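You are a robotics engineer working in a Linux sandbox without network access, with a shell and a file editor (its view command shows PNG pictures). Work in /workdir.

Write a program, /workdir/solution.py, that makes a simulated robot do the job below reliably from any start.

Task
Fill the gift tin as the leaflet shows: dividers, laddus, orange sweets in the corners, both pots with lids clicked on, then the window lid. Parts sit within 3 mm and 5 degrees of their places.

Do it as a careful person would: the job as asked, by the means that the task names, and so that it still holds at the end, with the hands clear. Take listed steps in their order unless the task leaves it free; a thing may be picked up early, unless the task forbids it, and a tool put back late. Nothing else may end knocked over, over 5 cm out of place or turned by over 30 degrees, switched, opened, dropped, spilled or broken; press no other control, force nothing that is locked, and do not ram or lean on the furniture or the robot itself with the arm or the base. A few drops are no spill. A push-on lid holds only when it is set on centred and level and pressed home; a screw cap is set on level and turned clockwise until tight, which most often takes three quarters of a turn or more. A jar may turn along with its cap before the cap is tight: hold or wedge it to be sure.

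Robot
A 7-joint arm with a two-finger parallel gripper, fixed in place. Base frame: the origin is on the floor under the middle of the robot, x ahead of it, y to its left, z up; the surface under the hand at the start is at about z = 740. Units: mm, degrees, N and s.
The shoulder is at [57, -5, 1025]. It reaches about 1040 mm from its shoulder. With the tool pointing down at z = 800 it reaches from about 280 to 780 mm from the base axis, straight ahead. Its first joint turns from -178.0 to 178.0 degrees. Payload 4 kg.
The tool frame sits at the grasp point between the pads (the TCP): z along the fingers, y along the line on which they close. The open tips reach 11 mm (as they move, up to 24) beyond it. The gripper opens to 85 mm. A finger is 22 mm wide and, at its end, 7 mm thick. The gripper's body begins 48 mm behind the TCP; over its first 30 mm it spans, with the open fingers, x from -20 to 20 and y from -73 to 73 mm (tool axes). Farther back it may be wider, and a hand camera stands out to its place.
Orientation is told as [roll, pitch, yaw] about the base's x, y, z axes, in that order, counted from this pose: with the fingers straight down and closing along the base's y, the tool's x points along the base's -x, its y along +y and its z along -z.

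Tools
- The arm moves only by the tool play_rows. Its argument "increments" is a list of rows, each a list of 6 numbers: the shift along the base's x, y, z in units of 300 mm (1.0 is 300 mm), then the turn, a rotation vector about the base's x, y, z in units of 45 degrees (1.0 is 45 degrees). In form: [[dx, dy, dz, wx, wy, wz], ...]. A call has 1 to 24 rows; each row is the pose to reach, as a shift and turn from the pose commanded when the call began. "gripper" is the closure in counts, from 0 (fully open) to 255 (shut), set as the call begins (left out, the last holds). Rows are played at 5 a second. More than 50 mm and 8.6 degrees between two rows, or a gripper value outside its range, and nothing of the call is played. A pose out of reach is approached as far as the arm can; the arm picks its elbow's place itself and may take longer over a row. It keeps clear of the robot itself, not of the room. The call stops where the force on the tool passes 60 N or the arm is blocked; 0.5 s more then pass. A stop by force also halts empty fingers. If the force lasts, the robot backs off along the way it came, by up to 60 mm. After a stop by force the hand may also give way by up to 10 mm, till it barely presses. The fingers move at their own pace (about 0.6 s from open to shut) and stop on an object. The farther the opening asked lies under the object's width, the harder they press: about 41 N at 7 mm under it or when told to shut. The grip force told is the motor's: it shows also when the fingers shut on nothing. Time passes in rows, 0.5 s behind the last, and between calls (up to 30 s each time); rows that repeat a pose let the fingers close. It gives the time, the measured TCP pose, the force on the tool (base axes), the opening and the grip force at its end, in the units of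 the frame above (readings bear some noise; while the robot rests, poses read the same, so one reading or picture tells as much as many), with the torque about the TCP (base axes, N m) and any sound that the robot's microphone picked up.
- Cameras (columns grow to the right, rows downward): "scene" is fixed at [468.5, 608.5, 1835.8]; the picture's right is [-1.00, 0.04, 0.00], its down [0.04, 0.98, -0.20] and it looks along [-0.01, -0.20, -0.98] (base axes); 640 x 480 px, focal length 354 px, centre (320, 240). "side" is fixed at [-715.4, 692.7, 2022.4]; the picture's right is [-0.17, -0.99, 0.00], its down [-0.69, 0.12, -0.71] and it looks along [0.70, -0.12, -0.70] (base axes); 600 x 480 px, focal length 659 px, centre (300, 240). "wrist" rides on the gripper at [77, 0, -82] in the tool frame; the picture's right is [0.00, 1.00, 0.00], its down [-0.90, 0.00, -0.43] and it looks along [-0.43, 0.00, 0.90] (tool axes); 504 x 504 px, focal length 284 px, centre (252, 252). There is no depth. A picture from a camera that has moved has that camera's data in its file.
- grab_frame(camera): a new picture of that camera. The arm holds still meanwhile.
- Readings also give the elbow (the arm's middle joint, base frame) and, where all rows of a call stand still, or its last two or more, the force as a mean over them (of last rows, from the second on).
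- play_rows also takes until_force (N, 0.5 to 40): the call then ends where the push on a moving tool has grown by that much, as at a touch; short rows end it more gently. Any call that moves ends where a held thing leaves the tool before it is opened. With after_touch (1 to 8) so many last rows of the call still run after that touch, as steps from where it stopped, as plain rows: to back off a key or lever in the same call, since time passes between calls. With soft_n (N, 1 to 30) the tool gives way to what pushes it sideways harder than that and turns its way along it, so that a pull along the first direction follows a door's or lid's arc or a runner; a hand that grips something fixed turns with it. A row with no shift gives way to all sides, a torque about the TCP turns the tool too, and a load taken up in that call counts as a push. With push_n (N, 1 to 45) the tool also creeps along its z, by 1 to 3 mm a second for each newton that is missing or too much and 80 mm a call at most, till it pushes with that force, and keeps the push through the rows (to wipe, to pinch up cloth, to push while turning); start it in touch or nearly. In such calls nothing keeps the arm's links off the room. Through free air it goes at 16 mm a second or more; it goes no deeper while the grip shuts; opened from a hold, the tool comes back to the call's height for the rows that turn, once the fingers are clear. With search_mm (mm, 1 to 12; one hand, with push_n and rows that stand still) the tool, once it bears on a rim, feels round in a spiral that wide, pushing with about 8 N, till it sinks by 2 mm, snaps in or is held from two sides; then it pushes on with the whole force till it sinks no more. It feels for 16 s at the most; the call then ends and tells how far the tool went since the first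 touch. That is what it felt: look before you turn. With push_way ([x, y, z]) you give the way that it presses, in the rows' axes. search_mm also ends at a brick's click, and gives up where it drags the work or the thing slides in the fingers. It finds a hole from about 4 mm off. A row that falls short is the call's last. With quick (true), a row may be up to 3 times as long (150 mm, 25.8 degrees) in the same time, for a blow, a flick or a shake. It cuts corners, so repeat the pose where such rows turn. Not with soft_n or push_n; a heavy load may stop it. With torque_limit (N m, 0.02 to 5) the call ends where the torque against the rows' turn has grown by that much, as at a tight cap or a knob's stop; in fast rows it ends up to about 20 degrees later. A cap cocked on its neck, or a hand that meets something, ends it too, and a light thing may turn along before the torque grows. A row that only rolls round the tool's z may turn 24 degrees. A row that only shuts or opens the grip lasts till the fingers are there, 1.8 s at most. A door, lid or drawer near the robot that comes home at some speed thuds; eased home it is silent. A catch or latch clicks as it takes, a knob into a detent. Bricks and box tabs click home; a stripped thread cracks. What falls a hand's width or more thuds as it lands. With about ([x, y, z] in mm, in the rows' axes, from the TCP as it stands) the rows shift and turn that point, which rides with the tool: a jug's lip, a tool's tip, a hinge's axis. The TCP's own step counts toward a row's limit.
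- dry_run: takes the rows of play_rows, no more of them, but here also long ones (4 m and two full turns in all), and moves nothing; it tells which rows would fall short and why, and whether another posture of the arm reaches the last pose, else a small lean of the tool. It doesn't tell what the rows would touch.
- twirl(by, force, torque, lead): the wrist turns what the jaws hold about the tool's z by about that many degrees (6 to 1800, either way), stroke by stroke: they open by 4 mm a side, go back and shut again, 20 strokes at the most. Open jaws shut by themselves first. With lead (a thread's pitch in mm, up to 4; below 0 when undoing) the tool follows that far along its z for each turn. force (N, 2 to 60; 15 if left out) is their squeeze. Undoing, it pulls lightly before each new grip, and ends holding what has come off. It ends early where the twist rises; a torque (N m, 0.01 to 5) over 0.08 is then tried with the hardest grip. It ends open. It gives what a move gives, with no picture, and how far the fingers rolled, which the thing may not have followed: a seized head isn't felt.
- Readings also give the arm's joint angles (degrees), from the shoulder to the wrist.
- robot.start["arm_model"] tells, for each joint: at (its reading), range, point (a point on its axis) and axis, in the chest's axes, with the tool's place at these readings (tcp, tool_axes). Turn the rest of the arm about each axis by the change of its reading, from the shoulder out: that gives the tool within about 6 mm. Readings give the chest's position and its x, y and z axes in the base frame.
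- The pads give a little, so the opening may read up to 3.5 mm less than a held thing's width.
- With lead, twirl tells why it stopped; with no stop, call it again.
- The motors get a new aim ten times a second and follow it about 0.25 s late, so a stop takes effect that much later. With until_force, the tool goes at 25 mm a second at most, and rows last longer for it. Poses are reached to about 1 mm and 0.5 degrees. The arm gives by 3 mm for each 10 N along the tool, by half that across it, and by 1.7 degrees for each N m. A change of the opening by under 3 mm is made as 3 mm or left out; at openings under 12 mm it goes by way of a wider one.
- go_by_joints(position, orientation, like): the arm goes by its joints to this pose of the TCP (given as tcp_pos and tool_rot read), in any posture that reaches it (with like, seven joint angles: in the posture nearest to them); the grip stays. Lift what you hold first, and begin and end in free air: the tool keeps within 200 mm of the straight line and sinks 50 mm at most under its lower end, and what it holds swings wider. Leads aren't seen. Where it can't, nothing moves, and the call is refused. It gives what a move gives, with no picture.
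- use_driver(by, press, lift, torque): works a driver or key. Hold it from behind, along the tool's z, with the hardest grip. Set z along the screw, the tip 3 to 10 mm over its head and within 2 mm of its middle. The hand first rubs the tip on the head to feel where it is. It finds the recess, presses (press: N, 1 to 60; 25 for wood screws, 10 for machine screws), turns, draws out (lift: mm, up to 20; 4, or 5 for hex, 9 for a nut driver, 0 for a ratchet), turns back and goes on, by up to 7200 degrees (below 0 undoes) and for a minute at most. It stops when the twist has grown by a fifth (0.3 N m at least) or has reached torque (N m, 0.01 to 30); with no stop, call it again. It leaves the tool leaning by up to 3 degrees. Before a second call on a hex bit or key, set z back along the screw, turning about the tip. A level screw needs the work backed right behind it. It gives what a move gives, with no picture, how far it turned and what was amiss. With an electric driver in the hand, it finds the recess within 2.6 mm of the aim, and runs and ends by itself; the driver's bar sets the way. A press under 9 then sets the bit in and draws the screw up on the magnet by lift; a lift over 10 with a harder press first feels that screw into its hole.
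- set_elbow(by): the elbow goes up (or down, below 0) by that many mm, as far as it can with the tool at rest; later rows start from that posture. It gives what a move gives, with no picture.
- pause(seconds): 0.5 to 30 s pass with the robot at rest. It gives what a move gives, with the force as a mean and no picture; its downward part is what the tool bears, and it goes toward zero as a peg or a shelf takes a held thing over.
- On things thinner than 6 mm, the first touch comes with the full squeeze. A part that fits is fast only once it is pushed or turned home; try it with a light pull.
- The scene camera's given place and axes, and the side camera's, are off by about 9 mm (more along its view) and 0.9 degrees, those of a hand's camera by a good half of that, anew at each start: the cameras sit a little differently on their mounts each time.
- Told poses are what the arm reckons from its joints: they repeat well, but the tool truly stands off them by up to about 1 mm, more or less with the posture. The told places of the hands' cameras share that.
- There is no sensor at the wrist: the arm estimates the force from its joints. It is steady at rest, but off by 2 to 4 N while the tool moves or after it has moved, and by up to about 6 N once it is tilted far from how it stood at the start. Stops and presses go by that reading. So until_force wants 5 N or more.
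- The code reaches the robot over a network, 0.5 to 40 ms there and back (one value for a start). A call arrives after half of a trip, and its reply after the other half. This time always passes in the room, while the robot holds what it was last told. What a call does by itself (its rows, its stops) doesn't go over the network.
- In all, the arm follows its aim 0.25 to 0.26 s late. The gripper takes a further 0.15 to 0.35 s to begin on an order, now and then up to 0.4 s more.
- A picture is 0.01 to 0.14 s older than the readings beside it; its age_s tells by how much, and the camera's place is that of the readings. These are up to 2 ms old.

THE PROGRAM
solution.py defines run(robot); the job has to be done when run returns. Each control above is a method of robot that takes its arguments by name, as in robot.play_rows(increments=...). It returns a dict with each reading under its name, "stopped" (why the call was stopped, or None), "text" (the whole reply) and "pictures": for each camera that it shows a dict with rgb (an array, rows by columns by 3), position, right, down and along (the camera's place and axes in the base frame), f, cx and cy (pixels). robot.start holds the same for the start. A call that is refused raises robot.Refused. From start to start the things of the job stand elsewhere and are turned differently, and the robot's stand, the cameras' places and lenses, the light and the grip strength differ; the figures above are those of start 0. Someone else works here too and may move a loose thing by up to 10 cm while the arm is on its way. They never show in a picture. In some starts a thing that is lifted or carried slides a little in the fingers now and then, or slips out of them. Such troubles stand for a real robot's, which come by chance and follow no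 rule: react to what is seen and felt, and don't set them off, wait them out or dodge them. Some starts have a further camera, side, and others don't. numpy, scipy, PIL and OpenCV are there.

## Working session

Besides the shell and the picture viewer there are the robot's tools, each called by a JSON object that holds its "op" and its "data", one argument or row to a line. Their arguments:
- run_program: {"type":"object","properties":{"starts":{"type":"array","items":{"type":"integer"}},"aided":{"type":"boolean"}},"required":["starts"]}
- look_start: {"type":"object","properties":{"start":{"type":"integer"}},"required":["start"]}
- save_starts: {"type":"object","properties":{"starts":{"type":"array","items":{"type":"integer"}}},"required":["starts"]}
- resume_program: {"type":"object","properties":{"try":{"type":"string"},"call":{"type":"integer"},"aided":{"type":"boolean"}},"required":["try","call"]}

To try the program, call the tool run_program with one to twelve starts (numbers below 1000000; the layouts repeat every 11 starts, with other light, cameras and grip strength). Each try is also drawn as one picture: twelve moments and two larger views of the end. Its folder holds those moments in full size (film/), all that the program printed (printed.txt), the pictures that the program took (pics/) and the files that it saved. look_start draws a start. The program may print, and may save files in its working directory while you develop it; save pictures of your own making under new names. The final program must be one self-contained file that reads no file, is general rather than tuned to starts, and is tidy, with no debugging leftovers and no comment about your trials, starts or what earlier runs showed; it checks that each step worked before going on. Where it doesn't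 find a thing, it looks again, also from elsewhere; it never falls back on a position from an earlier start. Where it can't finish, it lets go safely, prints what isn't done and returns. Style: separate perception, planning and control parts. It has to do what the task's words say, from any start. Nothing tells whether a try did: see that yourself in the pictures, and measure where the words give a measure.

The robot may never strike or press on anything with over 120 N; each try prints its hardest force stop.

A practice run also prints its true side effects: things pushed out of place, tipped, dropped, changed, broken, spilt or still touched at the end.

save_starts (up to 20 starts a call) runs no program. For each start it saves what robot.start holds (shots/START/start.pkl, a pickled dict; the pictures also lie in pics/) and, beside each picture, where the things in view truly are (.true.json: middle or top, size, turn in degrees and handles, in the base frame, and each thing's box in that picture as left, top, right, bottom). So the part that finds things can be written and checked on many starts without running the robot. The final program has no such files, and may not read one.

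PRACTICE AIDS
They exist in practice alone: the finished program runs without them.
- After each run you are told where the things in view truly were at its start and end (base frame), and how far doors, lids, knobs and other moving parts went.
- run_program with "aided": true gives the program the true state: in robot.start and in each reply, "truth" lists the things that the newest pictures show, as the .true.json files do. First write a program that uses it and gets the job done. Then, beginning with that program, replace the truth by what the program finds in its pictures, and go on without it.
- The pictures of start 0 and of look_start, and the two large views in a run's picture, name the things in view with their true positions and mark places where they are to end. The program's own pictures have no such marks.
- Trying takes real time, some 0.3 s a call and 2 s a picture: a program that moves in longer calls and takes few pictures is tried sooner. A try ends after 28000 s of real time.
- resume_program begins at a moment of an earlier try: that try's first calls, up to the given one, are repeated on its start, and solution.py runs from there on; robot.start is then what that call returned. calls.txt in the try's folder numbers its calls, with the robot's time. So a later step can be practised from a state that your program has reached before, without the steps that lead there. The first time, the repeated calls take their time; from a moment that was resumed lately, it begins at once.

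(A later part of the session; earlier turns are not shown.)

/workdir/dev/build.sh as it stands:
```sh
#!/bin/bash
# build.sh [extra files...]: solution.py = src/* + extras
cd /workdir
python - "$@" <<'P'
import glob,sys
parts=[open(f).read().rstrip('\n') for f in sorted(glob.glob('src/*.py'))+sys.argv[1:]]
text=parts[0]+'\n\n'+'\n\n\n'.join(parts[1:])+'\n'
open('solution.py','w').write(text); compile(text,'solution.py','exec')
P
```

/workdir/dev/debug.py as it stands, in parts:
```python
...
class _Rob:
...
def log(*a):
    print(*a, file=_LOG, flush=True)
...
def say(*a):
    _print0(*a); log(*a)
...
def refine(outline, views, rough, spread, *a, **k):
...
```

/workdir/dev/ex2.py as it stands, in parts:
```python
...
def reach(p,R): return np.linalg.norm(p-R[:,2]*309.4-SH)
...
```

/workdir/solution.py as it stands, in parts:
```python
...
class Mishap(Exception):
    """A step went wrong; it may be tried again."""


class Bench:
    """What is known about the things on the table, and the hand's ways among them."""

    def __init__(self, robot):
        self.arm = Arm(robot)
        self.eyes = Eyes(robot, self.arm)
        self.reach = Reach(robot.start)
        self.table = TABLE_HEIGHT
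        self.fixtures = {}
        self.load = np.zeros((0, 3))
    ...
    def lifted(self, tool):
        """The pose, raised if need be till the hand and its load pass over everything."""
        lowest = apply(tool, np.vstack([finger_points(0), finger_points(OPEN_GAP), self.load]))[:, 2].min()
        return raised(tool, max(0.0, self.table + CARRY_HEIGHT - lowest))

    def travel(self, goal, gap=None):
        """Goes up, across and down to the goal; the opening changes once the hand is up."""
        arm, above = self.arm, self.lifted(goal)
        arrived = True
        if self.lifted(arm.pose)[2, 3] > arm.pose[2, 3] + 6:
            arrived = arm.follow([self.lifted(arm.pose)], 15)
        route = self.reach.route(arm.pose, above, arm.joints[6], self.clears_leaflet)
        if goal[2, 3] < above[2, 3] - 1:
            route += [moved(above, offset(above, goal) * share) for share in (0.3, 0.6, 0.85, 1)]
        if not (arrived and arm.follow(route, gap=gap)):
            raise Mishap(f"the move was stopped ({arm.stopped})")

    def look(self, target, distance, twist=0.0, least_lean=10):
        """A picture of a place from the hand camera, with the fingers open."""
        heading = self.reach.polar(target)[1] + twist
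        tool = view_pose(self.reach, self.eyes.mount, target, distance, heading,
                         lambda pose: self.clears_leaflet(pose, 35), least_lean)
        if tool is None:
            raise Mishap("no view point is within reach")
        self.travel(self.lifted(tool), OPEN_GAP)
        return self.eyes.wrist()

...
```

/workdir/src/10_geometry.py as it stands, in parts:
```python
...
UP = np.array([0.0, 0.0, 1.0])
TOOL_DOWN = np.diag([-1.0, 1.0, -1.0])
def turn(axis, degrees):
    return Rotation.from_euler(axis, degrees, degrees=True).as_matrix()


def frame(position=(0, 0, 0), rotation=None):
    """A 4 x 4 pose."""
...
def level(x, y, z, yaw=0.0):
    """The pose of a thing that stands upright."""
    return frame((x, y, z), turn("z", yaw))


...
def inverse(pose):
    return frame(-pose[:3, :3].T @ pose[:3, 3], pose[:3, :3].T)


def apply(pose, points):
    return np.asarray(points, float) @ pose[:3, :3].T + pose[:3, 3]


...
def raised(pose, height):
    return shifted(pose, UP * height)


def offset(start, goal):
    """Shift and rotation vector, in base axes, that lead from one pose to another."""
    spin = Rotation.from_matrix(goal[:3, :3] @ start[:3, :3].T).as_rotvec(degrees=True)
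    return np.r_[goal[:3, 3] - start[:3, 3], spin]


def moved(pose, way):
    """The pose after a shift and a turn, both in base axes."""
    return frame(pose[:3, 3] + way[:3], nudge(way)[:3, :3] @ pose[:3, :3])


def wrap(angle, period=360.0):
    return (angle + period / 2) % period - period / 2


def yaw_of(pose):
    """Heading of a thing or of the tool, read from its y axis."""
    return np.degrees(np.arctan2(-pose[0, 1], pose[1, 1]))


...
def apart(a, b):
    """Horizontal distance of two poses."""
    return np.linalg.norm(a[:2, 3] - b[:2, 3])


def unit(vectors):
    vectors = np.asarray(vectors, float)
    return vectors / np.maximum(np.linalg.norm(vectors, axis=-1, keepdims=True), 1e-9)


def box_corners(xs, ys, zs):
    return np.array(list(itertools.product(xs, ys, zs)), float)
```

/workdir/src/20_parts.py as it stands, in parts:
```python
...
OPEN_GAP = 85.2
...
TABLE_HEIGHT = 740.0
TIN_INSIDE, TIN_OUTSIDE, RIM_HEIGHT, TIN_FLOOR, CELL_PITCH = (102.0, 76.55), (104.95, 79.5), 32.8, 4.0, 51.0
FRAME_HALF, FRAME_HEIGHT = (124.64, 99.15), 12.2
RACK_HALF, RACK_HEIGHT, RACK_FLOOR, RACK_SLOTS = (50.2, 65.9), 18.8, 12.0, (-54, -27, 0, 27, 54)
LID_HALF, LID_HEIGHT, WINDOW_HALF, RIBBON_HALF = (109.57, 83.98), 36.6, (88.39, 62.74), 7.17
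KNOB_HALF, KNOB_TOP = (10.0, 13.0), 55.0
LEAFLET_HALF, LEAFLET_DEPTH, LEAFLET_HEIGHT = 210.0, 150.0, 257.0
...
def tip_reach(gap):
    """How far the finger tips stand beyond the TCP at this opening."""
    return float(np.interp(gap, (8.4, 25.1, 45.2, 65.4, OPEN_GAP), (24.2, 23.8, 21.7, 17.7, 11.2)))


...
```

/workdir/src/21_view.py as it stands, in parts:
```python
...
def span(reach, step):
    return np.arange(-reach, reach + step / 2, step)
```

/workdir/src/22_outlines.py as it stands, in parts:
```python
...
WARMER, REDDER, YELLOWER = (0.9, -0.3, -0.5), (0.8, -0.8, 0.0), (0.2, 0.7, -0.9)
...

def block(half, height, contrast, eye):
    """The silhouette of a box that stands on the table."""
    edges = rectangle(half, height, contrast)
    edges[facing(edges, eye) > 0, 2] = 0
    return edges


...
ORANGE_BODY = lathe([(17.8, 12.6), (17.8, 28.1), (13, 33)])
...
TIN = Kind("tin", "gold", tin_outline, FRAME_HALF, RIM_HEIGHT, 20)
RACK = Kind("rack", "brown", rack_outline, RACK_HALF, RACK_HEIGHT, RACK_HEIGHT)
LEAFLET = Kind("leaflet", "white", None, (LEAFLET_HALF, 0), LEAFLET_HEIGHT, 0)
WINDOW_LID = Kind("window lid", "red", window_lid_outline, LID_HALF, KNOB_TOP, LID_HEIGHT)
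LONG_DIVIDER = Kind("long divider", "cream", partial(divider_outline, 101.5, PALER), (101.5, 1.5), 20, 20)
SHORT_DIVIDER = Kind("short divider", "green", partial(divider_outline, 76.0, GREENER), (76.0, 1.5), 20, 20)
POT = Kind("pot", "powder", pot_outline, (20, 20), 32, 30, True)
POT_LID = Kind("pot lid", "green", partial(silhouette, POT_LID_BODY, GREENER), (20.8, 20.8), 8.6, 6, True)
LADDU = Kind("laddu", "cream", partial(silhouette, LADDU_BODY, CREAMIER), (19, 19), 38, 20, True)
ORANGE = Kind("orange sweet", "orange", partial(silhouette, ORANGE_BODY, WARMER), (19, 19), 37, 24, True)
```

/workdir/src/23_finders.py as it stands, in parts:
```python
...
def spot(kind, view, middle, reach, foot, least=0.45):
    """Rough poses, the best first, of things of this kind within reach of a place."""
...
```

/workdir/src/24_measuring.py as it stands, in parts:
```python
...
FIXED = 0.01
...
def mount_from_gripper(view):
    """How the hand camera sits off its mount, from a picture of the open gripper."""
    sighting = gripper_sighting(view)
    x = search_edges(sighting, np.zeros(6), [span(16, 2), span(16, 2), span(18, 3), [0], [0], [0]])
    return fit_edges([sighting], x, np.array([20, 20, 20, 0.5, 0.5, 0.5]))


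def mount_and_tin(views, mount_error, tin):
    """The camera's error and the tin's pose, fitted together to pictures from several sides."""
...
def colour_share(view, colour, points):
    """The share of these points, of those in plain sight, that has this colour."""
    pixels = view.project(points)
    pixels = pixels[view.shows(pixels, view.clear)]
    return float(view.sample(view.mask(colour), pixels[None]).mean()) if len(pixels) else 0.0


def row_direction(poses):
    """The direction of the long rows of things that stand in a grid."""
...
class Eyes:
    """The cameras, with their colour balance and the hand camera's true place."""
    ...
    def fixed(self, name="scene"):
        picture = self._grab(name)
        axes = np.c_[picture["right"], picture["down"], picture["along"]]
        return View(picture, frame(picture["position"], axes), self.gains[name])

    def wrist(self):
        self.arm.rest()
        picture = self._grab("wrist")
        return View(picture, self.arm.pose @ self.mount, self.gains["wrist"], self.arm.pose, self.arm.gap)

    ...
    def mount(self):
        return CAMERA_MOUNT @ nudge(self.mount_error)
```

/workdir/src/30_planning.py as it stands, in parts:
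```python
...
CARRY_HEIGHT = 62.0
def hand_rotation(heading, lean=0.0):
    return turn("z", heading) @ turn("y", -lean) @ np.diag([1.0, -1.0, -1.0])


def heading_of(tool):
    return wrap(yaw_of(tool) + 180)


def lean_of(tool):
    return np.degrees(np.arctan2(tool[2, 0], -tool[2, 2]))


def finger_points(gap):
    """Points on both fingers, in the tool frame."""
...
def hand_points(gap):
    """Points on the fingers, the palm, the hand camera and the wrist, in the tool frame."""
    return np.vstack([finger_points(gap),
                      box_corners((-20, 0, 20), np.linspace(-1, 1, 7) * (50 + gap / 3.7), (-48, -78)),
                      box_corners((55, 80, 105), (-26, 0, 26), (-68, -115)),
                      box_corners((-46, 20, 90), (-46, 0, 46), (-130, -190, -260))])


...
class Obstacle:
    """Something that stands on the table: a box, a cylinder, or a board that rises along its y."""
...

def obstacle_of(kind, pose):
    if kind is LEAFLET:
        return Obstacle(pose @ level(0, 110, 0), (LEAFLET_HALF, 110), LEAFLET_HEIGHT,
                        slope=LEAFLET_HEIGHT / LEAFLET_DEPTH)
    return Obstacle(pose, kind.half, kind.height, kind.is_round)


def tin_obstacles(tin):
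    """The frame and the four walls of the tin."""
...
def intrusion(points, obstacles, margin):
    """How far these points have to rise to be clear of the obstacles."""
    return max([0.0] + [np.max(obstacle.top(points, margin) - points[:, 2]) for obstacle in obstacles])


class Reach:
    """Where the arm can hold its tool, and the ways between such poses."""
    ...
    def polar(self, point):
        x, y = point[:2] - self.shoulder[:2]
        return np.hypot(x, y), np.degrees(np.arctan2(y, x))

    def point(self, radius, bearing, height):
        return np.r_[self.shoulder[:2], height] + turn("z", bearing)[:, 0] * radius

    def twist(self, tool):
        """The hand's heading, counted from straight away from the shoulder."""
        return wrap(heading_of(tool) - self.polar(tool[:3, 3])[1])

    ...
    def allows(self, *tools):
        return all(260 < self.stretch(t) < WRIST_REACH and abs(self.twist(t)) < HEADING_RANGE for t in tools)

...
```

View /tmp/m1.png

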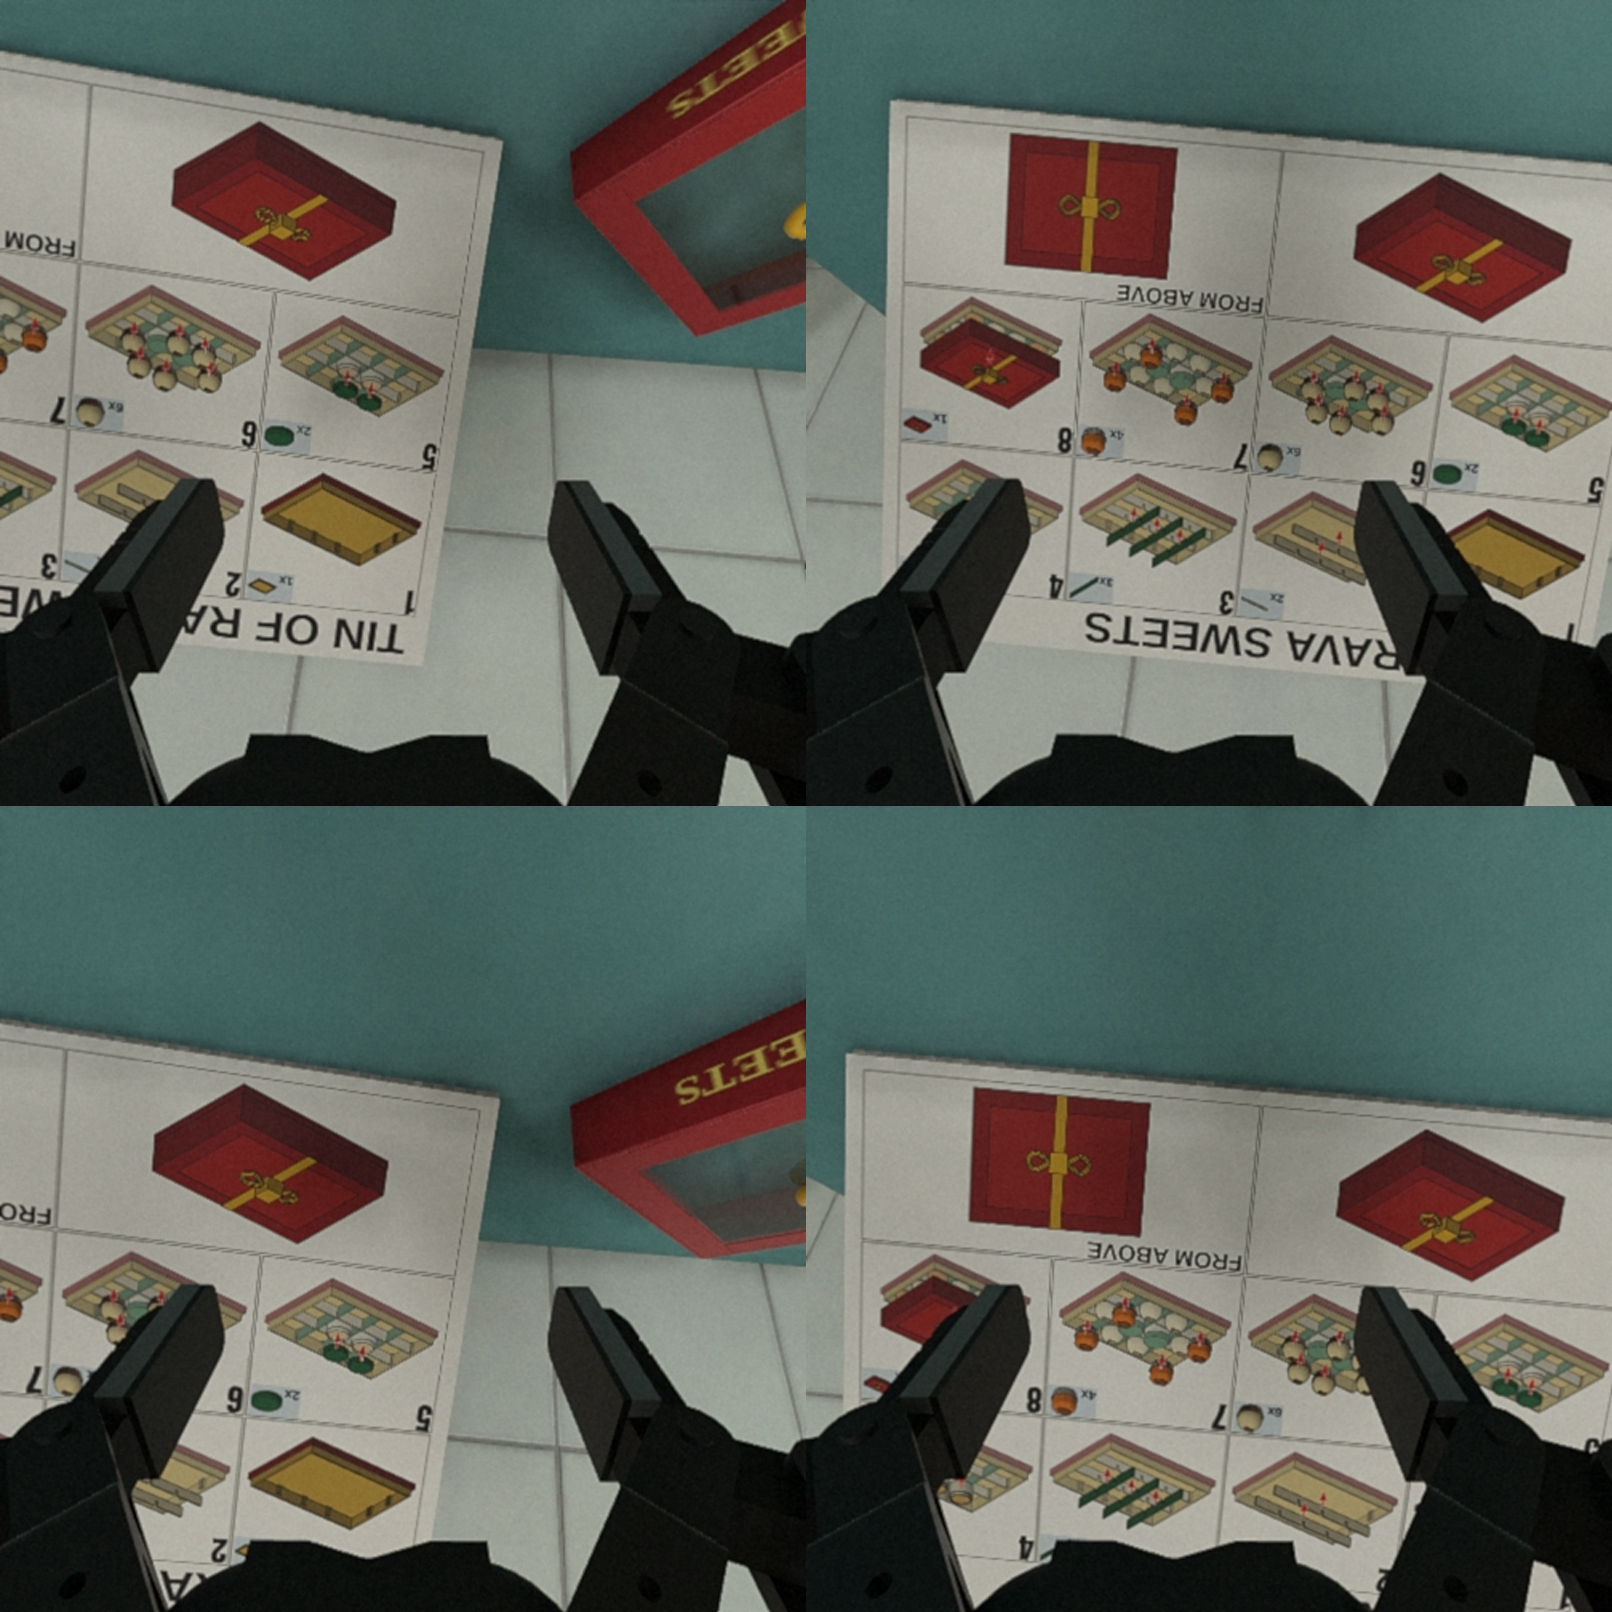

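```bash
cd /workdir && python - <<'P'
import re
def sub(f,a,b,n=1):
    s=open(f).read(); assert a in s,(f,a); open(f,'w').write(s.replace(a,b,n))
sub('src/20_parts.py','32.8, 4.0, 51.0','32.8, 9.6, 51.0')
sub('src/22_outlines.py','\n\n\n\n\ndef block','\n\n\ndef block')
sub('src/22_outlines.py','partial(silhouette, ORANGE_BODY, WARMER), (19, 19), 37, 24, True)','partial(silhouette, ORANGE_BODY, REDDER), (19, 19), 37, 24, True)\nROUND_KINDS, DIVIDERS = (POT, POT_LID, LADDU, ORANGE), (LONG_DIVIDER, SHORT_DIVIDER)')
sub('src/30_planning.py','''def obstacle_of(kind, pose):
    if kind is LEAFLET:
        return Obstacle(pose @ level(0, 110, 0), (LEAFLET_HALF, 110), LEAFLET_HEIGHT,
                        slope=LEAFLET_HEIGHT / LEAFLET_DEPTH)
    return Obstacle(pose, kind.half, kind.height, kind.is_round)
''','''def obstacles_of(kind, pose):
    if kind is TIN:
        return tin_obstacles(pose)
    if kind is LEAFLET:
        return [Obstacle(pose @ level(0, 110, 0), (LEAFLET_HALF, 110), LEAFLET_HEIGHT,
                         slope=LEAFLET_HEIGHT / LEAFLET_DEPTH)]
    if kind is WINDOW_LID:
        return [Obstacle(pose, LID_HALF, LID_HEIGHT + 1), Obstacle(pose, BOW_HALF, BOW_TOP)]
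    if kind in (LADDU, ORANGE):
        return [Obstacle(pose, kind.half, 28, True), Obstacle(pose, (15, 15), kind.height, True)]
    return [Obstacle(pose, kind.half, kind.height, kind.is_round)]
''')
sub('src/20_parts.py','KNOB_HALF, KNOB_TOP = (10.0, 13.0), 55.0','BOW_HALF, BOW_TOP, KNOB_TOP = (45.0, 9.0), 43.5, 55.0')
P
cat > src/31_grips.py <<'P'
# ----------------------------------------------------------------------------------------------
# Planning: places in the tin, grips and view points
# ----------------------------------------------------------------------------------------------

HOVER, POT_LID_SEAT, WINDOW_LID_SEAT = 60.0, 26.0, 13.0


def cells(columns, rows):
    return [level(column * CELL_PITCH, row * CELL_PITCH, TIN_FLOOR) for column in columns for row in rows]


# The steps in the order of the leaflet, each with its places in the tin's frame.
PLACES = {
    LONG_DIVIDER: cells([0], (0.5, -0.5)),
    SHORT_DIVIDER: [place @ level(0, 0, 0, 90) for place in cells((0, 1, -1), [0])],
    POT: cells((0.5, -0.5), [0]),
    POT_LID: [raised(place, POT_LID_SEAT) for place in cells((0.5, -0.5), [0])],
    LADDU: cells((0.5, -0.5), (1, -1)) + cells((1.5, -1.5), [0]),
    ORANGE: cells((1.5, -1.5), (1, -1)),
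    WINDOW_LID: [level(0, 0, WINDOW_LID_SEAT)],
}


@dataclass(frozen=True)
class Handling:
    """How a kind of part is held."""

    width: float        # between the pads
    approach: float     # opening on the way down
    squeeze: float      # opening asked while it is held
    release: float      # opening for letting go
    tips: float         # height of the finger tips over its foot
    higher: float       # how much higher they may take it
    drop: float = 0.0   # how far over its place it may be let go
    ahead: float = 0.0  # how far ahead of its middle it is taken


HANDLING = {
    LONG_DIVIDER: Handling(3, 16, 0, 12, 9, 4, ahead=21),
    SHORT_DIVIDER: Handling(3, 16, 0, 12, 9, 4),
    POT: Handling(39.7, 54, 33, 45, 19, 9, drop=5),
    POT_LID: Handling(41.2, 56, 34, 48, 1.5, 2),
    LADDU: Handling(37.5, 52, 31, 42, 16.5, 8, drop=9),
    ORANGE: Handling(37, 52, 31, 42, 18, 6, drop=9),
    WINDOW_LID: Handling(23, 50, 0, 42, LID_HEIGHT + 3, 6),
}


def grip_pose(kind, thing, heading, lean):
    """The tool's pose for holding a thing that stands upright."""
    handling, rotation = HANDLING[kind], hand_rotation(heading, lean)
    tipped = np.sin(np.radians(lean))
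    tips = thing[:3, 3] + turn("z", heading) @ (handling.ahead + 12 * tipped, 0, handling.tips + 11 * tipped)
    return frame(tips - rotation[:, 2] * tip_reach(handling.width), rotation)


def rise_to_clear(tool, gaps, obstacles, margin=1.2):
    """How far the hand has to rise so that its fingers can move between two openings."""
    points = apply(tool, np.vstack([hand_points(max(gaps)), finger_points(min(gaps))]))
    return intrusion(points - UP * margin, obstacles, margin)


def grip_turns(kind):
    """The hand's possible headings, counted from the thing's x, each with a cost."""
    if kind is WINDOW_LID:
        return [(side + skew, abs(skew)) for side in range(0, 360, 90) for skew in range(-24, 25, 4)]
    return [(side, 0) for side in range(0, 360, 15 if kind.is_round else 180)]


@dataclass
class Transfer:
    """The tool's pose for taking a part, and by how much the part ends turned in its place."""

    cost: float
    grip: np.ndarray
    spin: float


def plan_transfer(reach, kind, thing, place, around_thing, around_place):
    """The best way to take a thing and set it in its place; None if there is none."""
    handling, best = HANDLING[kind], None
    for lean, (side, side_cost) in itertools.product(range(0, 64, 3), grip_turns(kind)):
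        cost = 0.2 * lean + side_cost
        grip = grip_pose(kind, thing, yaw_of(thing) + side, lean)
        if (best and cost > best.cost) or not reach.allows(grip, raised(grip, HOVER)):
            continue
        rise = rise_to_clear(grip, (handling.approach, handling.width), around_thing)
        if rise > handling.higher:
            continue
        grip = raised(grip, rise)
        cost += 2 * rise + abs(reach.twist(grip)) / 90
        for spin in range(0, 360, 15 if kind.is_round else 180):
            tool = place @ level(0, 0, 0, spin) @ inverse(thing) @ grip
            total = cost + abs(reach.twist(tool) - 15) / 90 + (4 if spin % 180 else 0)
            if (best and total > best.cost) or not reach.allows(tool, raised(tool, HOVER)):
                continue
            drop = rise_to_clear(tool, (handling.release, handling.width), around_place)
            if drop <= handling.drop and not (best and total + drop > best.cost):
                best = Transfer(total + drop, grip, spin)
    return best


def view_pose(reach, mount, target, distance, heading, is_clear, least_lean=10):
    """A tool pose from which the hand camera sees the target, clear of the fingers."""
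    sight = mount[:3, :3] @ unit([0, -0.18, 1])
    for shorter, lean in itertools.product((1, 0.8, 0.6), range(least_lean, 66, 3)):
        rotation = hand_rotation(heading, lean)
        tool = frame(target - rotation @ (mount[:3, 3] + sight * distance / shorter), rotation)
        if reach.allows(tool) and is_clear(tool):
            return tool
    return None
P
cat > src/40_control.py <<'P'
# ----------------------------------------------------------------------------------------------
# Control
# ----------------------------------------------------------------------------------------------

ROW_UNITS, ROWS_PER_CALL, ROW_TURN = np.repeat([300.0, 45.0], 3), 24, 8.0
DOWN = [0.0, 0.0, -1.0]


class Arm:
    """The robot's moves and its latest readings."""

    def __init__(self, robot):
        self.robot = robot
        self.asked_gap = OPEN_GAP
        self.clicks = 0
        self._note(robot.start)
        self.aim = self.pose

    def _note(self, reply):
        rotation = Rotation.from_euler("xyz", reply["tool_rot"], degrees=True).as_matrix()
        self.pose = frame(reply["tcp_pos"], rotation @ TOOL_DOWN)
        self.joints, self.gap = reply["joint angles"], reply["finger_gap"]
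        self.force, self.stopped, self.text = np.array(reply["contact_force"]), reply["stopped"], reply["text"]

    def _play(self, poses, **options):
        """Plays rows. They count from the commanded pose, of which aim is the running estimate."""
        rows = [(offset(self.aim, pose) / ROW_UNITS).tolist() for pose in poses]
        closure = int(np.clip(round(255 * (1 - self.asked_gap / OPEN_GAP)), 0, 255))
        self._note(self.robot.play_rows(increments=rows, gripper=closure, **options))
        miss = offset(poses[-1], self.pose)
        self.aim = moved(poses[-1], np.where(np.abs(miss) < 1.3, 0.3 * miss, miss))

    def rest(self, seconds=0.5):
        self._note(self.robot.pause(seconds=seconds))

    def follow(self, waypoints, step=45.0, gap=None, **options):
        """Goes through the waypoints in rows of at most step mm; tells whether nothing stopped it."""
        self.asked_gap = self.asked_gap if gap is None else gap
        poses = []
        for start, goal in zip([self.aim] + waypoints, waypoints):
            way = offset(start, goal)
            count = int(max(np.linalg.norm(way[:3]) / step, np.linalg.norm(way[3:]) / min(ROW_TURN, step))) + 1
            poses += [moved(start, way * (i + 1) / count) for i in range(count)]
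        while poses:
            first = offset(self.aim, poses[0])
            if np.linalg.norm(first[:3]) > 49 or np.linalg.norm(first[3:]) > 8.5:
                poses.insert(0, moved(self.aim, first / 2))
                continue
            self._play(poses[:ROWS_PER_CALL], **options)
            poses = poses[ROWS_PER_CALL:]
            if self.stopped:
                return False
        return True

    def grip(self, gap):
        """Sets the opening and waits for the fingers."""
        self.asked_gap = gap
        self._play([self.aim] * 3)
        return self.gap

    def feel(self, goal, force=6.0, step=1.5):
        """Creeps toward the goal; tells whether it touched something on the way."""
        return not self.follow([goal], step, until_force=force)

    def feel_round(self, width, force):
        """Pushes down and feels in a spiral for the way in."""
        self._play([self.aim] * 3, push_n=force, search_mm=width, push_way=DOWN)

    def press(self, force, rows=10):
        self._play([self.aim] * rows, push_n=force, push_way=DOWN)
P
cat > src/50_job.py <<'P'
# ----------------------------------------------------------------------------------------------
# The job: getting about, looking, and keeping track of the parts
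# ----------------------------------------------------------------------------------------------

class Mishap(Exception):
    """A step went wrong; it may be tried again."""


@dataclass(eq=False)
class Part:
    """A part, where it was last seen, and its place in the tin once it sits there."""

    kind: Kind
    pose: np.ndarray
    place: np.ndarray = None


class Bench:
    """What is known about the things on the table, and the hand's ways among them."""

    def __init__(self, robot):
        self.arm = Arm(robot)
        self.eyes = Eyes(robot, self.arm)
        self.reach = Reach(robot.start)
        self.table = TABLE_HEIGHT
        self.fixtures, self.parts = {}, []
        self.load = np.zeros((0, 3))

    @property
    def tin(self):
        return self.fixtures[TIN]

    def obstacles(self, near, but=None):
        things = list(self.fixtures.items()) + [(p.kind, p.pose) for p in self.parts if p is not but]
        return [obstacle for kind, pose in things if kind is LEAFLET or apart(pose, near) < 300
                for obstacle in obstacles_of(kind, pose)]

    def clears_leaflet(self, tool, margin=20):
        if LEAFLET not in self.fixtures:
            return True
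        points = apply(tool, np.vstack([hand_points(self.arm.asked_gap), self.load]))
        return intrusion(points, obstacles_of(LEAFLET, self.fixtures[LEAFLET]), margin) == 0

    def lifted(self, tool):
        """The pose, raised if need be till the hand and its load pass over everything."""
        lowest = apply(tool, np.vstack([finger_points(0), finger_points(OPEN_GAP), self.load]))[:, 2].min()
        return raised(tool, max(0.0, self.table + CARRY_HEIGHT - lowest))

    def travel(self, goal, gap=None):
        """Goes up, across and down to the goal; the opening changes once the hand is up."""
        arm, above = self.arm, self.lifted(goal)
        arrived = True
        if self.lifted(arm.aim)[2, 3] > arm.aim[2, 3] + 6:
            arrived = arm.follow([raised(arm.aim, 6), self.lifted(arm.aim)], 15)
        route = self.reach.route(arm.aim, above, arm.joints[6], self.clears_leaflet)
        if goal[2, 3] < above[2, 3] - 1:
            route += [moved(above, offset(above, goal) * share) for share in (0.3, 0.6, 0.85, 1)]
        if not (arrived and arm.follow(route, gap=gap)):
            raise Mishap(f"the move was stopped ({arm.stopped})")

    def look(self, target, distance, twist=0.0, least_lean=10):
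        """A picture of a place from the hand camera, with the fingers open."""
        heading = self.reach.polar(target)[1] + twist
        tool = view_pose(self.reach, self.eyes.mount, target, distance, heading,
                         lambda pose: self.clears_leaflet(pose, 35), least_lean)
        if tool is None:
            raise Mishap("no view point is within reach")
        self.travel(self.lifted(tool), OPEN_GAP)
        return self.eyes.wrist()

    def park(self, bearing):
        self.travel(frame(self.reach.point(330, bearing, self.table + 300), hand_rotation(bearing)), OPEN_GAP)

    def survey(self):
        self.park(self.reach.polar(self.arm.pose[:3, 3])[1])
        view = self.eyes.fixed()
        for kind in (TIN, RACK, LEAFLET, WINDOW_LID):
            self.fixtures[kind] = spot(kind, view, self.reach.shoulder, 1200, self.table, 0.4)[0]
        self.scene = view

    def calibrate(self):
        tin = self.tin
        views = [self.look(raised(tin, 20)[:3, 3], 230, twist, lean) for twist, lean in ((0, 12), (-90, 8), (90, 8))]
        self.eyes.mount_error = mount_from_gripper(views[0]).x
        for view in views:
            view.camera = view.tool @ self.eyes.mount
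        tin = spot(TIN, views[0], tin[:3, 3], 200, self.table)[0]
        tin, _ = refine(tin_outline, views[:1], tin, (9, 9, 1, FIXED, FIXED, 3), (8, 4, 2),
                        [span(8, 1), span(8, 1), [0], [0], [0], span(3, 1)])
        self.eyes.mount_error, self.fixtures[TIN], fit = mount_and_tin(views, self.eyes.mount_error, tin)
        self.table = self.tin[2, 3]
        return fit
P
cat > dev/t2.py <<'P'
def run(robot):
    robot = _Rob(robot); b = Bench(robot); arm = b.arm
    b.survey(); fit = b.calibrate(); tin = b.tin; say(fit, tin[:3, 3], yaw_of(tin))
    rack = b.fixtures[RACK]
    v = b.look(raised(rack, 25)[:3, 3], 230)
    rack = spot(RACK, v, rack[:3, 3], 150, b.table, .35)[0]
    rack, fit = refine(rack_outline, [v], rack, (5, 5, FIXED, FIXED, FIXED, 3), (8, 4, 2)); b.fixtures[RACK] = rack
    for y in RACK_SLOTS:
        s = rack @ level(0, y, RACK_FLOOR)
        sh = [colour_share(v, kind.colour, apply(s, np.linspace((-70, 0, 20), (70, 0, 20), 40))) for kind in DIVIDERS]; log(sh)
        b.parts.append(Part(DIVIDERS[int(np.argmax(sh))], s))
    lid = b.fixtures.pop(WINDOW_LID)
    v = b.look(raised(lid, 30)[:3, 3], 280)
    lid = spot(WINDOW_LID, v, lid[:3, 3], 150, b.table, .35)[0]
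    lid, fit = refine(window_lid_outline, [v], lid, (5, 5, FIXED, FIXED, FIXED, 3), (8, 4, 2))
    b.parts.append(Part(WINDOW_LID, lid))
    def scan(kind, hint):
        v = b.look(raised(hint, 20)[:3, 3], 250)
        for k in ROUND_KINDS:
            for p in spot(k, v, hint[:3, 3], 170, b.table + (0 if k is POT_LID else 4), .5):
                p, fit = refine(k.outline, [v], p, (5, 5, FIXED, FIXED, FIXED, FIXED))
                if fit.share > .6 and fit.visible > 30 and all(apart(p, q.pose) > 20 for q in b.parts if q.kind.is_round): b.parts.append(Part(k, p))
    for kind in (ORANGE, POT, LADDU, POT_LID):
        for hint in spot(kind, b.scene, tin[:3, 3], 600, b.table, .55):
            if sum(p.kind is kind for p in b.parts) >= len(PLACES[kind]): break
            if all(apart(hint, q.pose) > 35 for q in b.parts if q.kind.is_round): scan(kind, hint)
    rows = row_direction([p.pose for p in b.parts if p.kind in (POT, LADDU, ORANGE)])
    for p in b.parts:
        if p.kind.is_round: p.pose = level(*p.pose[:3, 3], rows)
        log(p.kind.name, p.pose[:3, 3], yaw_of(p.pose))
    for kind, places in PLACES.items():
        h = HANDLING[kind]
        for i, local in enumerate(places):
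            log('=====', kind.name, i)
            place = tin @ local
            if kind is POT_LID: place = raised([p for p in b.parts if p.kind is POT and p.place is PLACES[POT][i]][0].pose, POT_LID_SEAT)
            part = max((p for p in b.parts if p.kind is kind and p.place is None), key=lambda p: b.reach.polar(p.pose[:3, 3])[0])
            def plan():
                t0 = _time.time()
                own = obstacles_of(kind, part.pose) if kind is WINDOW_LID else []
                t = plan_transfer(b.reach, kind, part.pose, place, b.obstacles(part.pose, part) + own, [o for o in b.obstacles(place, part) if not (kind is POT_LID and apart(o.pose, place) < 5)])
                log('plan', f'{t.cost:.1f} lean {lean_of(t.grip):.0f} twist {b.reach.twist(t.grip):.0f} spin {t.spin} side {wrap(heading_of(t.grip) - yaw_of(part.pose)):.0f} t {_time.time() - t0:.2f}'); return t
            t = plan()
            b.travel(raised(t.grip, HOVER), OPEN_GAP)
            w = b.eyes.wrist()
            part.pose, fit = refine(kind.outline, [w], part.pose, (5, 5, FIXED, FIXED, FIXED, FIXED if kind.is_round else 1), (6, 3, 2))
            t = plan(); g = t.grip
            arm.follow([raised(g, HOVER), raised(g, 45), raised(g, 30)], 10, gap=h.approach); arm.feel(g, 7, 3)
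            arm.grip(h.squeeze); held = inverse(arm.pose) @ part.pose; log('held', offset(inverse(g) @ part.pose, held)); held[1, 3] = 0
            b.load = apply(held, box_corners(span(kind.half[0], kind.half[0] / 2), span(kind.half[1], kind.half[1] / 2), [0]))
            place = place @ level(0, 0, 0, t.spin)
            over = {LONG_DIVIDER: 30, SHORT_DIVIDER: 30, POT_LID: 20, WINDOW_LID: 45}.get(kind, 44)
            b.travel(raised(place @ inverse(held), over))
            w = b.eyes.wrist()
            spread = (3, 1, FIXED, FIXED, FIXED, .5) if kind in DIVIDERS else (3, 3, 2, 1, 1, 3) if kind is WINDOW_LID else (1, 1, 1, FIXED, FIXED, FIXED)
            d, fit = refine(kind.outline, [w], w.tool @ held, spread, (4, 3, 2))
            if kind in DIVIDERS:
                t2, fit = refine(tin_outline, [w], tin, (1, 1, .3, FIXED, FIXED, .3), (3, 2)); place = t2 @ inverse(tin) @ place
            if kind.is_round: d = w.tool @ held
            goal = place @ inverse(d) @ w.tool
            if h.drop:
                drop = rise_to_clear(goal, (h.release, h.width), b.obstacles(place, part))
                arm.feel(raised(goal, drop), 6, 2.5); say(kind.name, 'drop', round(drop, 1), offset(goal, arm.pose), arm.gap)
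            else:
                arm.follow([raised(goal, over - 3)], 3)
                arm.feel(raised(goal, -6), 6, 1.5); say(kind.name, 'touch', offset(goal, arm.pose))
                for k in range(3):
                    if arm.pose[2, 3] < goal[2, 3] + 2 or kind is POT_LID: break
                    arm.feel_round(3, 12); say(kind.name, 'round', offset(goal, arm.pose))
                if kind in (POT_LID, WINDOW_LID):
                    arm.press(15); say(kind.name, 'press', offset(goal, arm.pose))
                if kind in DIVIDERS and arm.pose[2, 3] > goal[2, 3] + 3: b.eyes.wrist(); return
            arm.grip(h.release); b.load = np.zeros((0, 3))
            if kind is POT_LID:
                tip = frame(place[:3, 3] + UP * (kind.height + tip_reach(0)), hand_rotation(heading_of(arm.pose)))
                b.travel(raised(tip, 15), 0)
                arm.feel(raised(tip, -6), 6, 1.5); say('tip touch', offset(tip, arm.pose))
                for f in (15, 25, 35, 45):
                    arm.press(f); say('tip press', f, offset(tip, arm.pose), arm.force, 'click' in arm.text)
                    if 'click' in arm.text: break
                arm.follow([raised(tip, 8)], 5)
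                arm.feel(raised(tip, -8), 6, 1.5); say('tip touch', offset(tip, arm.pose))
            b.travel(raised(arm.aim, HOVER), OPEN_GAP)
            w = b.eyes.wrist()
            part.pose, fit = refine(kind.outline, [w], place, (3, 3, FIXED, FIXED, FIXED, FIXED if kind.is_round else 1), (6, 3, 2)); part.place = local
            if kind not in (POT,): part.pose = place
        if kind is ORANGE:
            b.look(raised(tin, 20)[:3, 3], 230); b.look(raised(tin, 20)[:3, 3], 230, 90)
    b.park(b.reach.polar(tin[:3, 3])[1])
P
dev/build.sh dev/debug.py dev/t2.py && echo ok
```

```text
ok
```

{"op": "run_program", "data": {
  "starts": [3]
}}

```text
start 3: the program crashed; ended at 679 s after 359 calls; force stops 0; side effects: none; picture: runs/008_start3/film.png
truly, at the start (base frame, mm): long divider middle [647.0, -261.0, 762.0], turned 1.0 degrees; long divider middle [647.0, -288.0, 762.0], turned 1.0 degrees; short divider middle [647.0, -315.0, 762.0], turned 1.0 degrees; short divider middle [648.0, -342.0, 762.0], turned 1.0 degrees; short divider middle [648.0, -369.0, 762.0], turned 1.0 degrees; rava laddu middle [557.0, 286.0, 762.0], turned -67.0 degrees; rava laddu middle [583.0, 224.0, 762.0], turned -67.0 degrees; rava laddu middle [609.0, 162.0, 762.0], turned -67.0 degrees; rava laddu middle [636.0, 101.0, 762.0], turned -67.0 degrees; rava laddu middle [619.0, 312.0, 762.0], turned -67.0 degrees; rava laddu middle [646.0, 251.0, 762.0], turned -67.0 degrees; kesari sweet middle [672.0, 189.0, 762.0], turned -67.0 degrees; kesari sweet middle [698.0, 127.0, 762.0], turned -67.0 degrees; kesari sweet middle [682.0, 339.0, 762.0], turned -67.0 degrees; kesari sweet middle [708.0, 277.0, 762.0], turned -67.0 degrees; nut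 powder pot middle [734.0, 216.0, 760.0], turned -67.0 degrees
truly, at the end (base frame, mm): long divider middle [661.0, -102.0, 760.0], turned 90.0 degrees; long divider middle [609.0, -101.0, 760.0], turned 90.0 degrees; short divider middle [635.0, -153.0, 760.0], turned 0.0 degrees; short divider middle [635.0, -50.0, 760.0], turned 0.0 degrees; short divider middle [635.0, -101.0, 760.0], turned 0.0 degrees; rava laddu middle [686.0, -126.0, 768.0], turned -90.0 degrees; rava laddu middle [653.0, 234.0, 762.0], turned -66.0 degrees; rava laddu middle [636.0, -23.0, 768.0], turned -88.0 degrees; rava laddu middle [584.0, -125.0, 768.0], turned -90.0 degrees; rava laddu middle [585.0, -75.0, 768.0], turned -90.0 degrees; rava laddu middle [687.0, -75.0, 768.0], turned -90.0 degrees; kesari sweet middle [673.0, 189.0, 762.0], turned -67.0 degrees; kesari sweet middle [583.0, -176.0, 768.0], turned -88.0 degrees; kesari sweet middle [584.0, -24.0, 768.0], turned -90.0 degrees; kesari sweet middle [687.0, -24.0, 768.0], turned -91.0 degrees; nut powder pot middle [639.0, -126.0, 766.0], turned -91.0 degrees
ort divider touch [ 0.71 -0.3  21.86 -0.2  -0.59  0.02]
short divider round [ 0.51 -0.3  11.16 -0.42  4.3   1.33]
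short divider round [ 2.91 -0.2  10.96 -0.5   4.5   0.94]
short divider round [-1.49 -1.1  -1.24 -0.1   0.71  0.12]
pot drop 2.4 [-0.07 -0.34  2.   -0.1   0.2   0.02] 40.0
pot drop 2.1 [ 0.1   0.02  1.5  -0.21  0.08 -0.18] 39.7
pot lid touch [ 0.8  -0.29  1.7   0.21 -0.21 -0.27]
pot lid press [ 1.7  -0.49  0.3   0.07 -0.21  0.23]
tip touch [0.64 0.58 2.01 0.07 0.21 0.  ]
tip press 15 [ 1.84  0.38  1.41  0.   -0.14  0.  ] [-2.7  1.3 15.5] False
tip press 25 [ 2.24  0.38  1.21 -0.14 -0.42  0.  ] [-5.1  1.4 24.6] False
tip press 35 [ 2.44  0.28  1.01 -0.07 -0.64  0.  ] [-8.2  1.4 34.8] False
tip press 45 [ 2.64  0.18  0.91 -0.07 -0.64 -0.1 ] [-11.9   1.7  44.3] False
tip touch [ 3.14 -0.02  2.01 -0.21 -0.07 -0.1 ]
pot lid touch [ 0.68 -0.13  1.8   0.07  0.07  0.13]
pot lid press [ 1.58 -0.33  0.4  -0.   -0.28  0.13]
tip touch [0.07 0.14 2.31 0.   0.   0.1 ]
tip press 15 [ 0.87 -0.26  1.41 -0.07 -0.35  0.1 ] [-3.1  1.7 14.8] False
tip press 25 [ 1.17 -0.56  1.11 -0.07 -0.35  0.1 ] [-7.1  2.5 25.5] False
tip press 35 [ 1.27 -0.76  1.01 -0.14 -0.57  0.  ] [-10.2   1.9  35.6] False
tip press 45 [ 1.77 -1.06  1.01 -0.21 -0.64  0.  ] [-13.7   2.4  44.9] False
tip touch [ 1.57 -0.76  2.11 -0.21  0.07 -0.1 ]
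laddu drop 4.3 [-0.43 -0.1   4.4  -0.1   0.1  -0.07] 37.2
laddu drop 5.5 [ 0.18 -0.48  5.7  -0.   -0.1   0.03] 37.2
laddu drop 4.2 [-0.34  0.27  3.8  -0.    0.1  -0.07] 37.2
laddu drop 4.6 [ 0.1  -0.08  4.7  -0.1   0.2   0.23] 37.2
laddu drop 6.0 [-0.05 -0.13  5.2  -0.07  0.28 -0.07] 36.9
laddu drop 5.6 [ 0.28 -0.5   5.9   0.01 -0.22  0.33] 30.7
orange sweet drop 4.3 [-0.17 -0.63  4.1  -0.    0.   -0.07] 35.6
orange sweet drop 0.0 [ 0.08  0.1   0.4   0.26  0.12 -0.33] 36.3
orange sweet drop 4.5 [ 0.29 -0.24  3.8  -0.    0.   -0.17] 36.3
Traceback (most recent call last):
  File "solution.py", line 1154, in run
    b.travel(raised(place @ inverse(held), over))
    ~~~~~~~~^^^^^^^^^^^^^^^^^^^^^^^^^^^^^^^^^^^^^
  File "solution.py", line 1018, in travel
    raise Mishap(f"the move was stopped ({arm.stopped})")
<run_path>.Mishap: the move was stopped (stopped in row 3: the held thing left the tool; the commanded pose is now the measured one)
```

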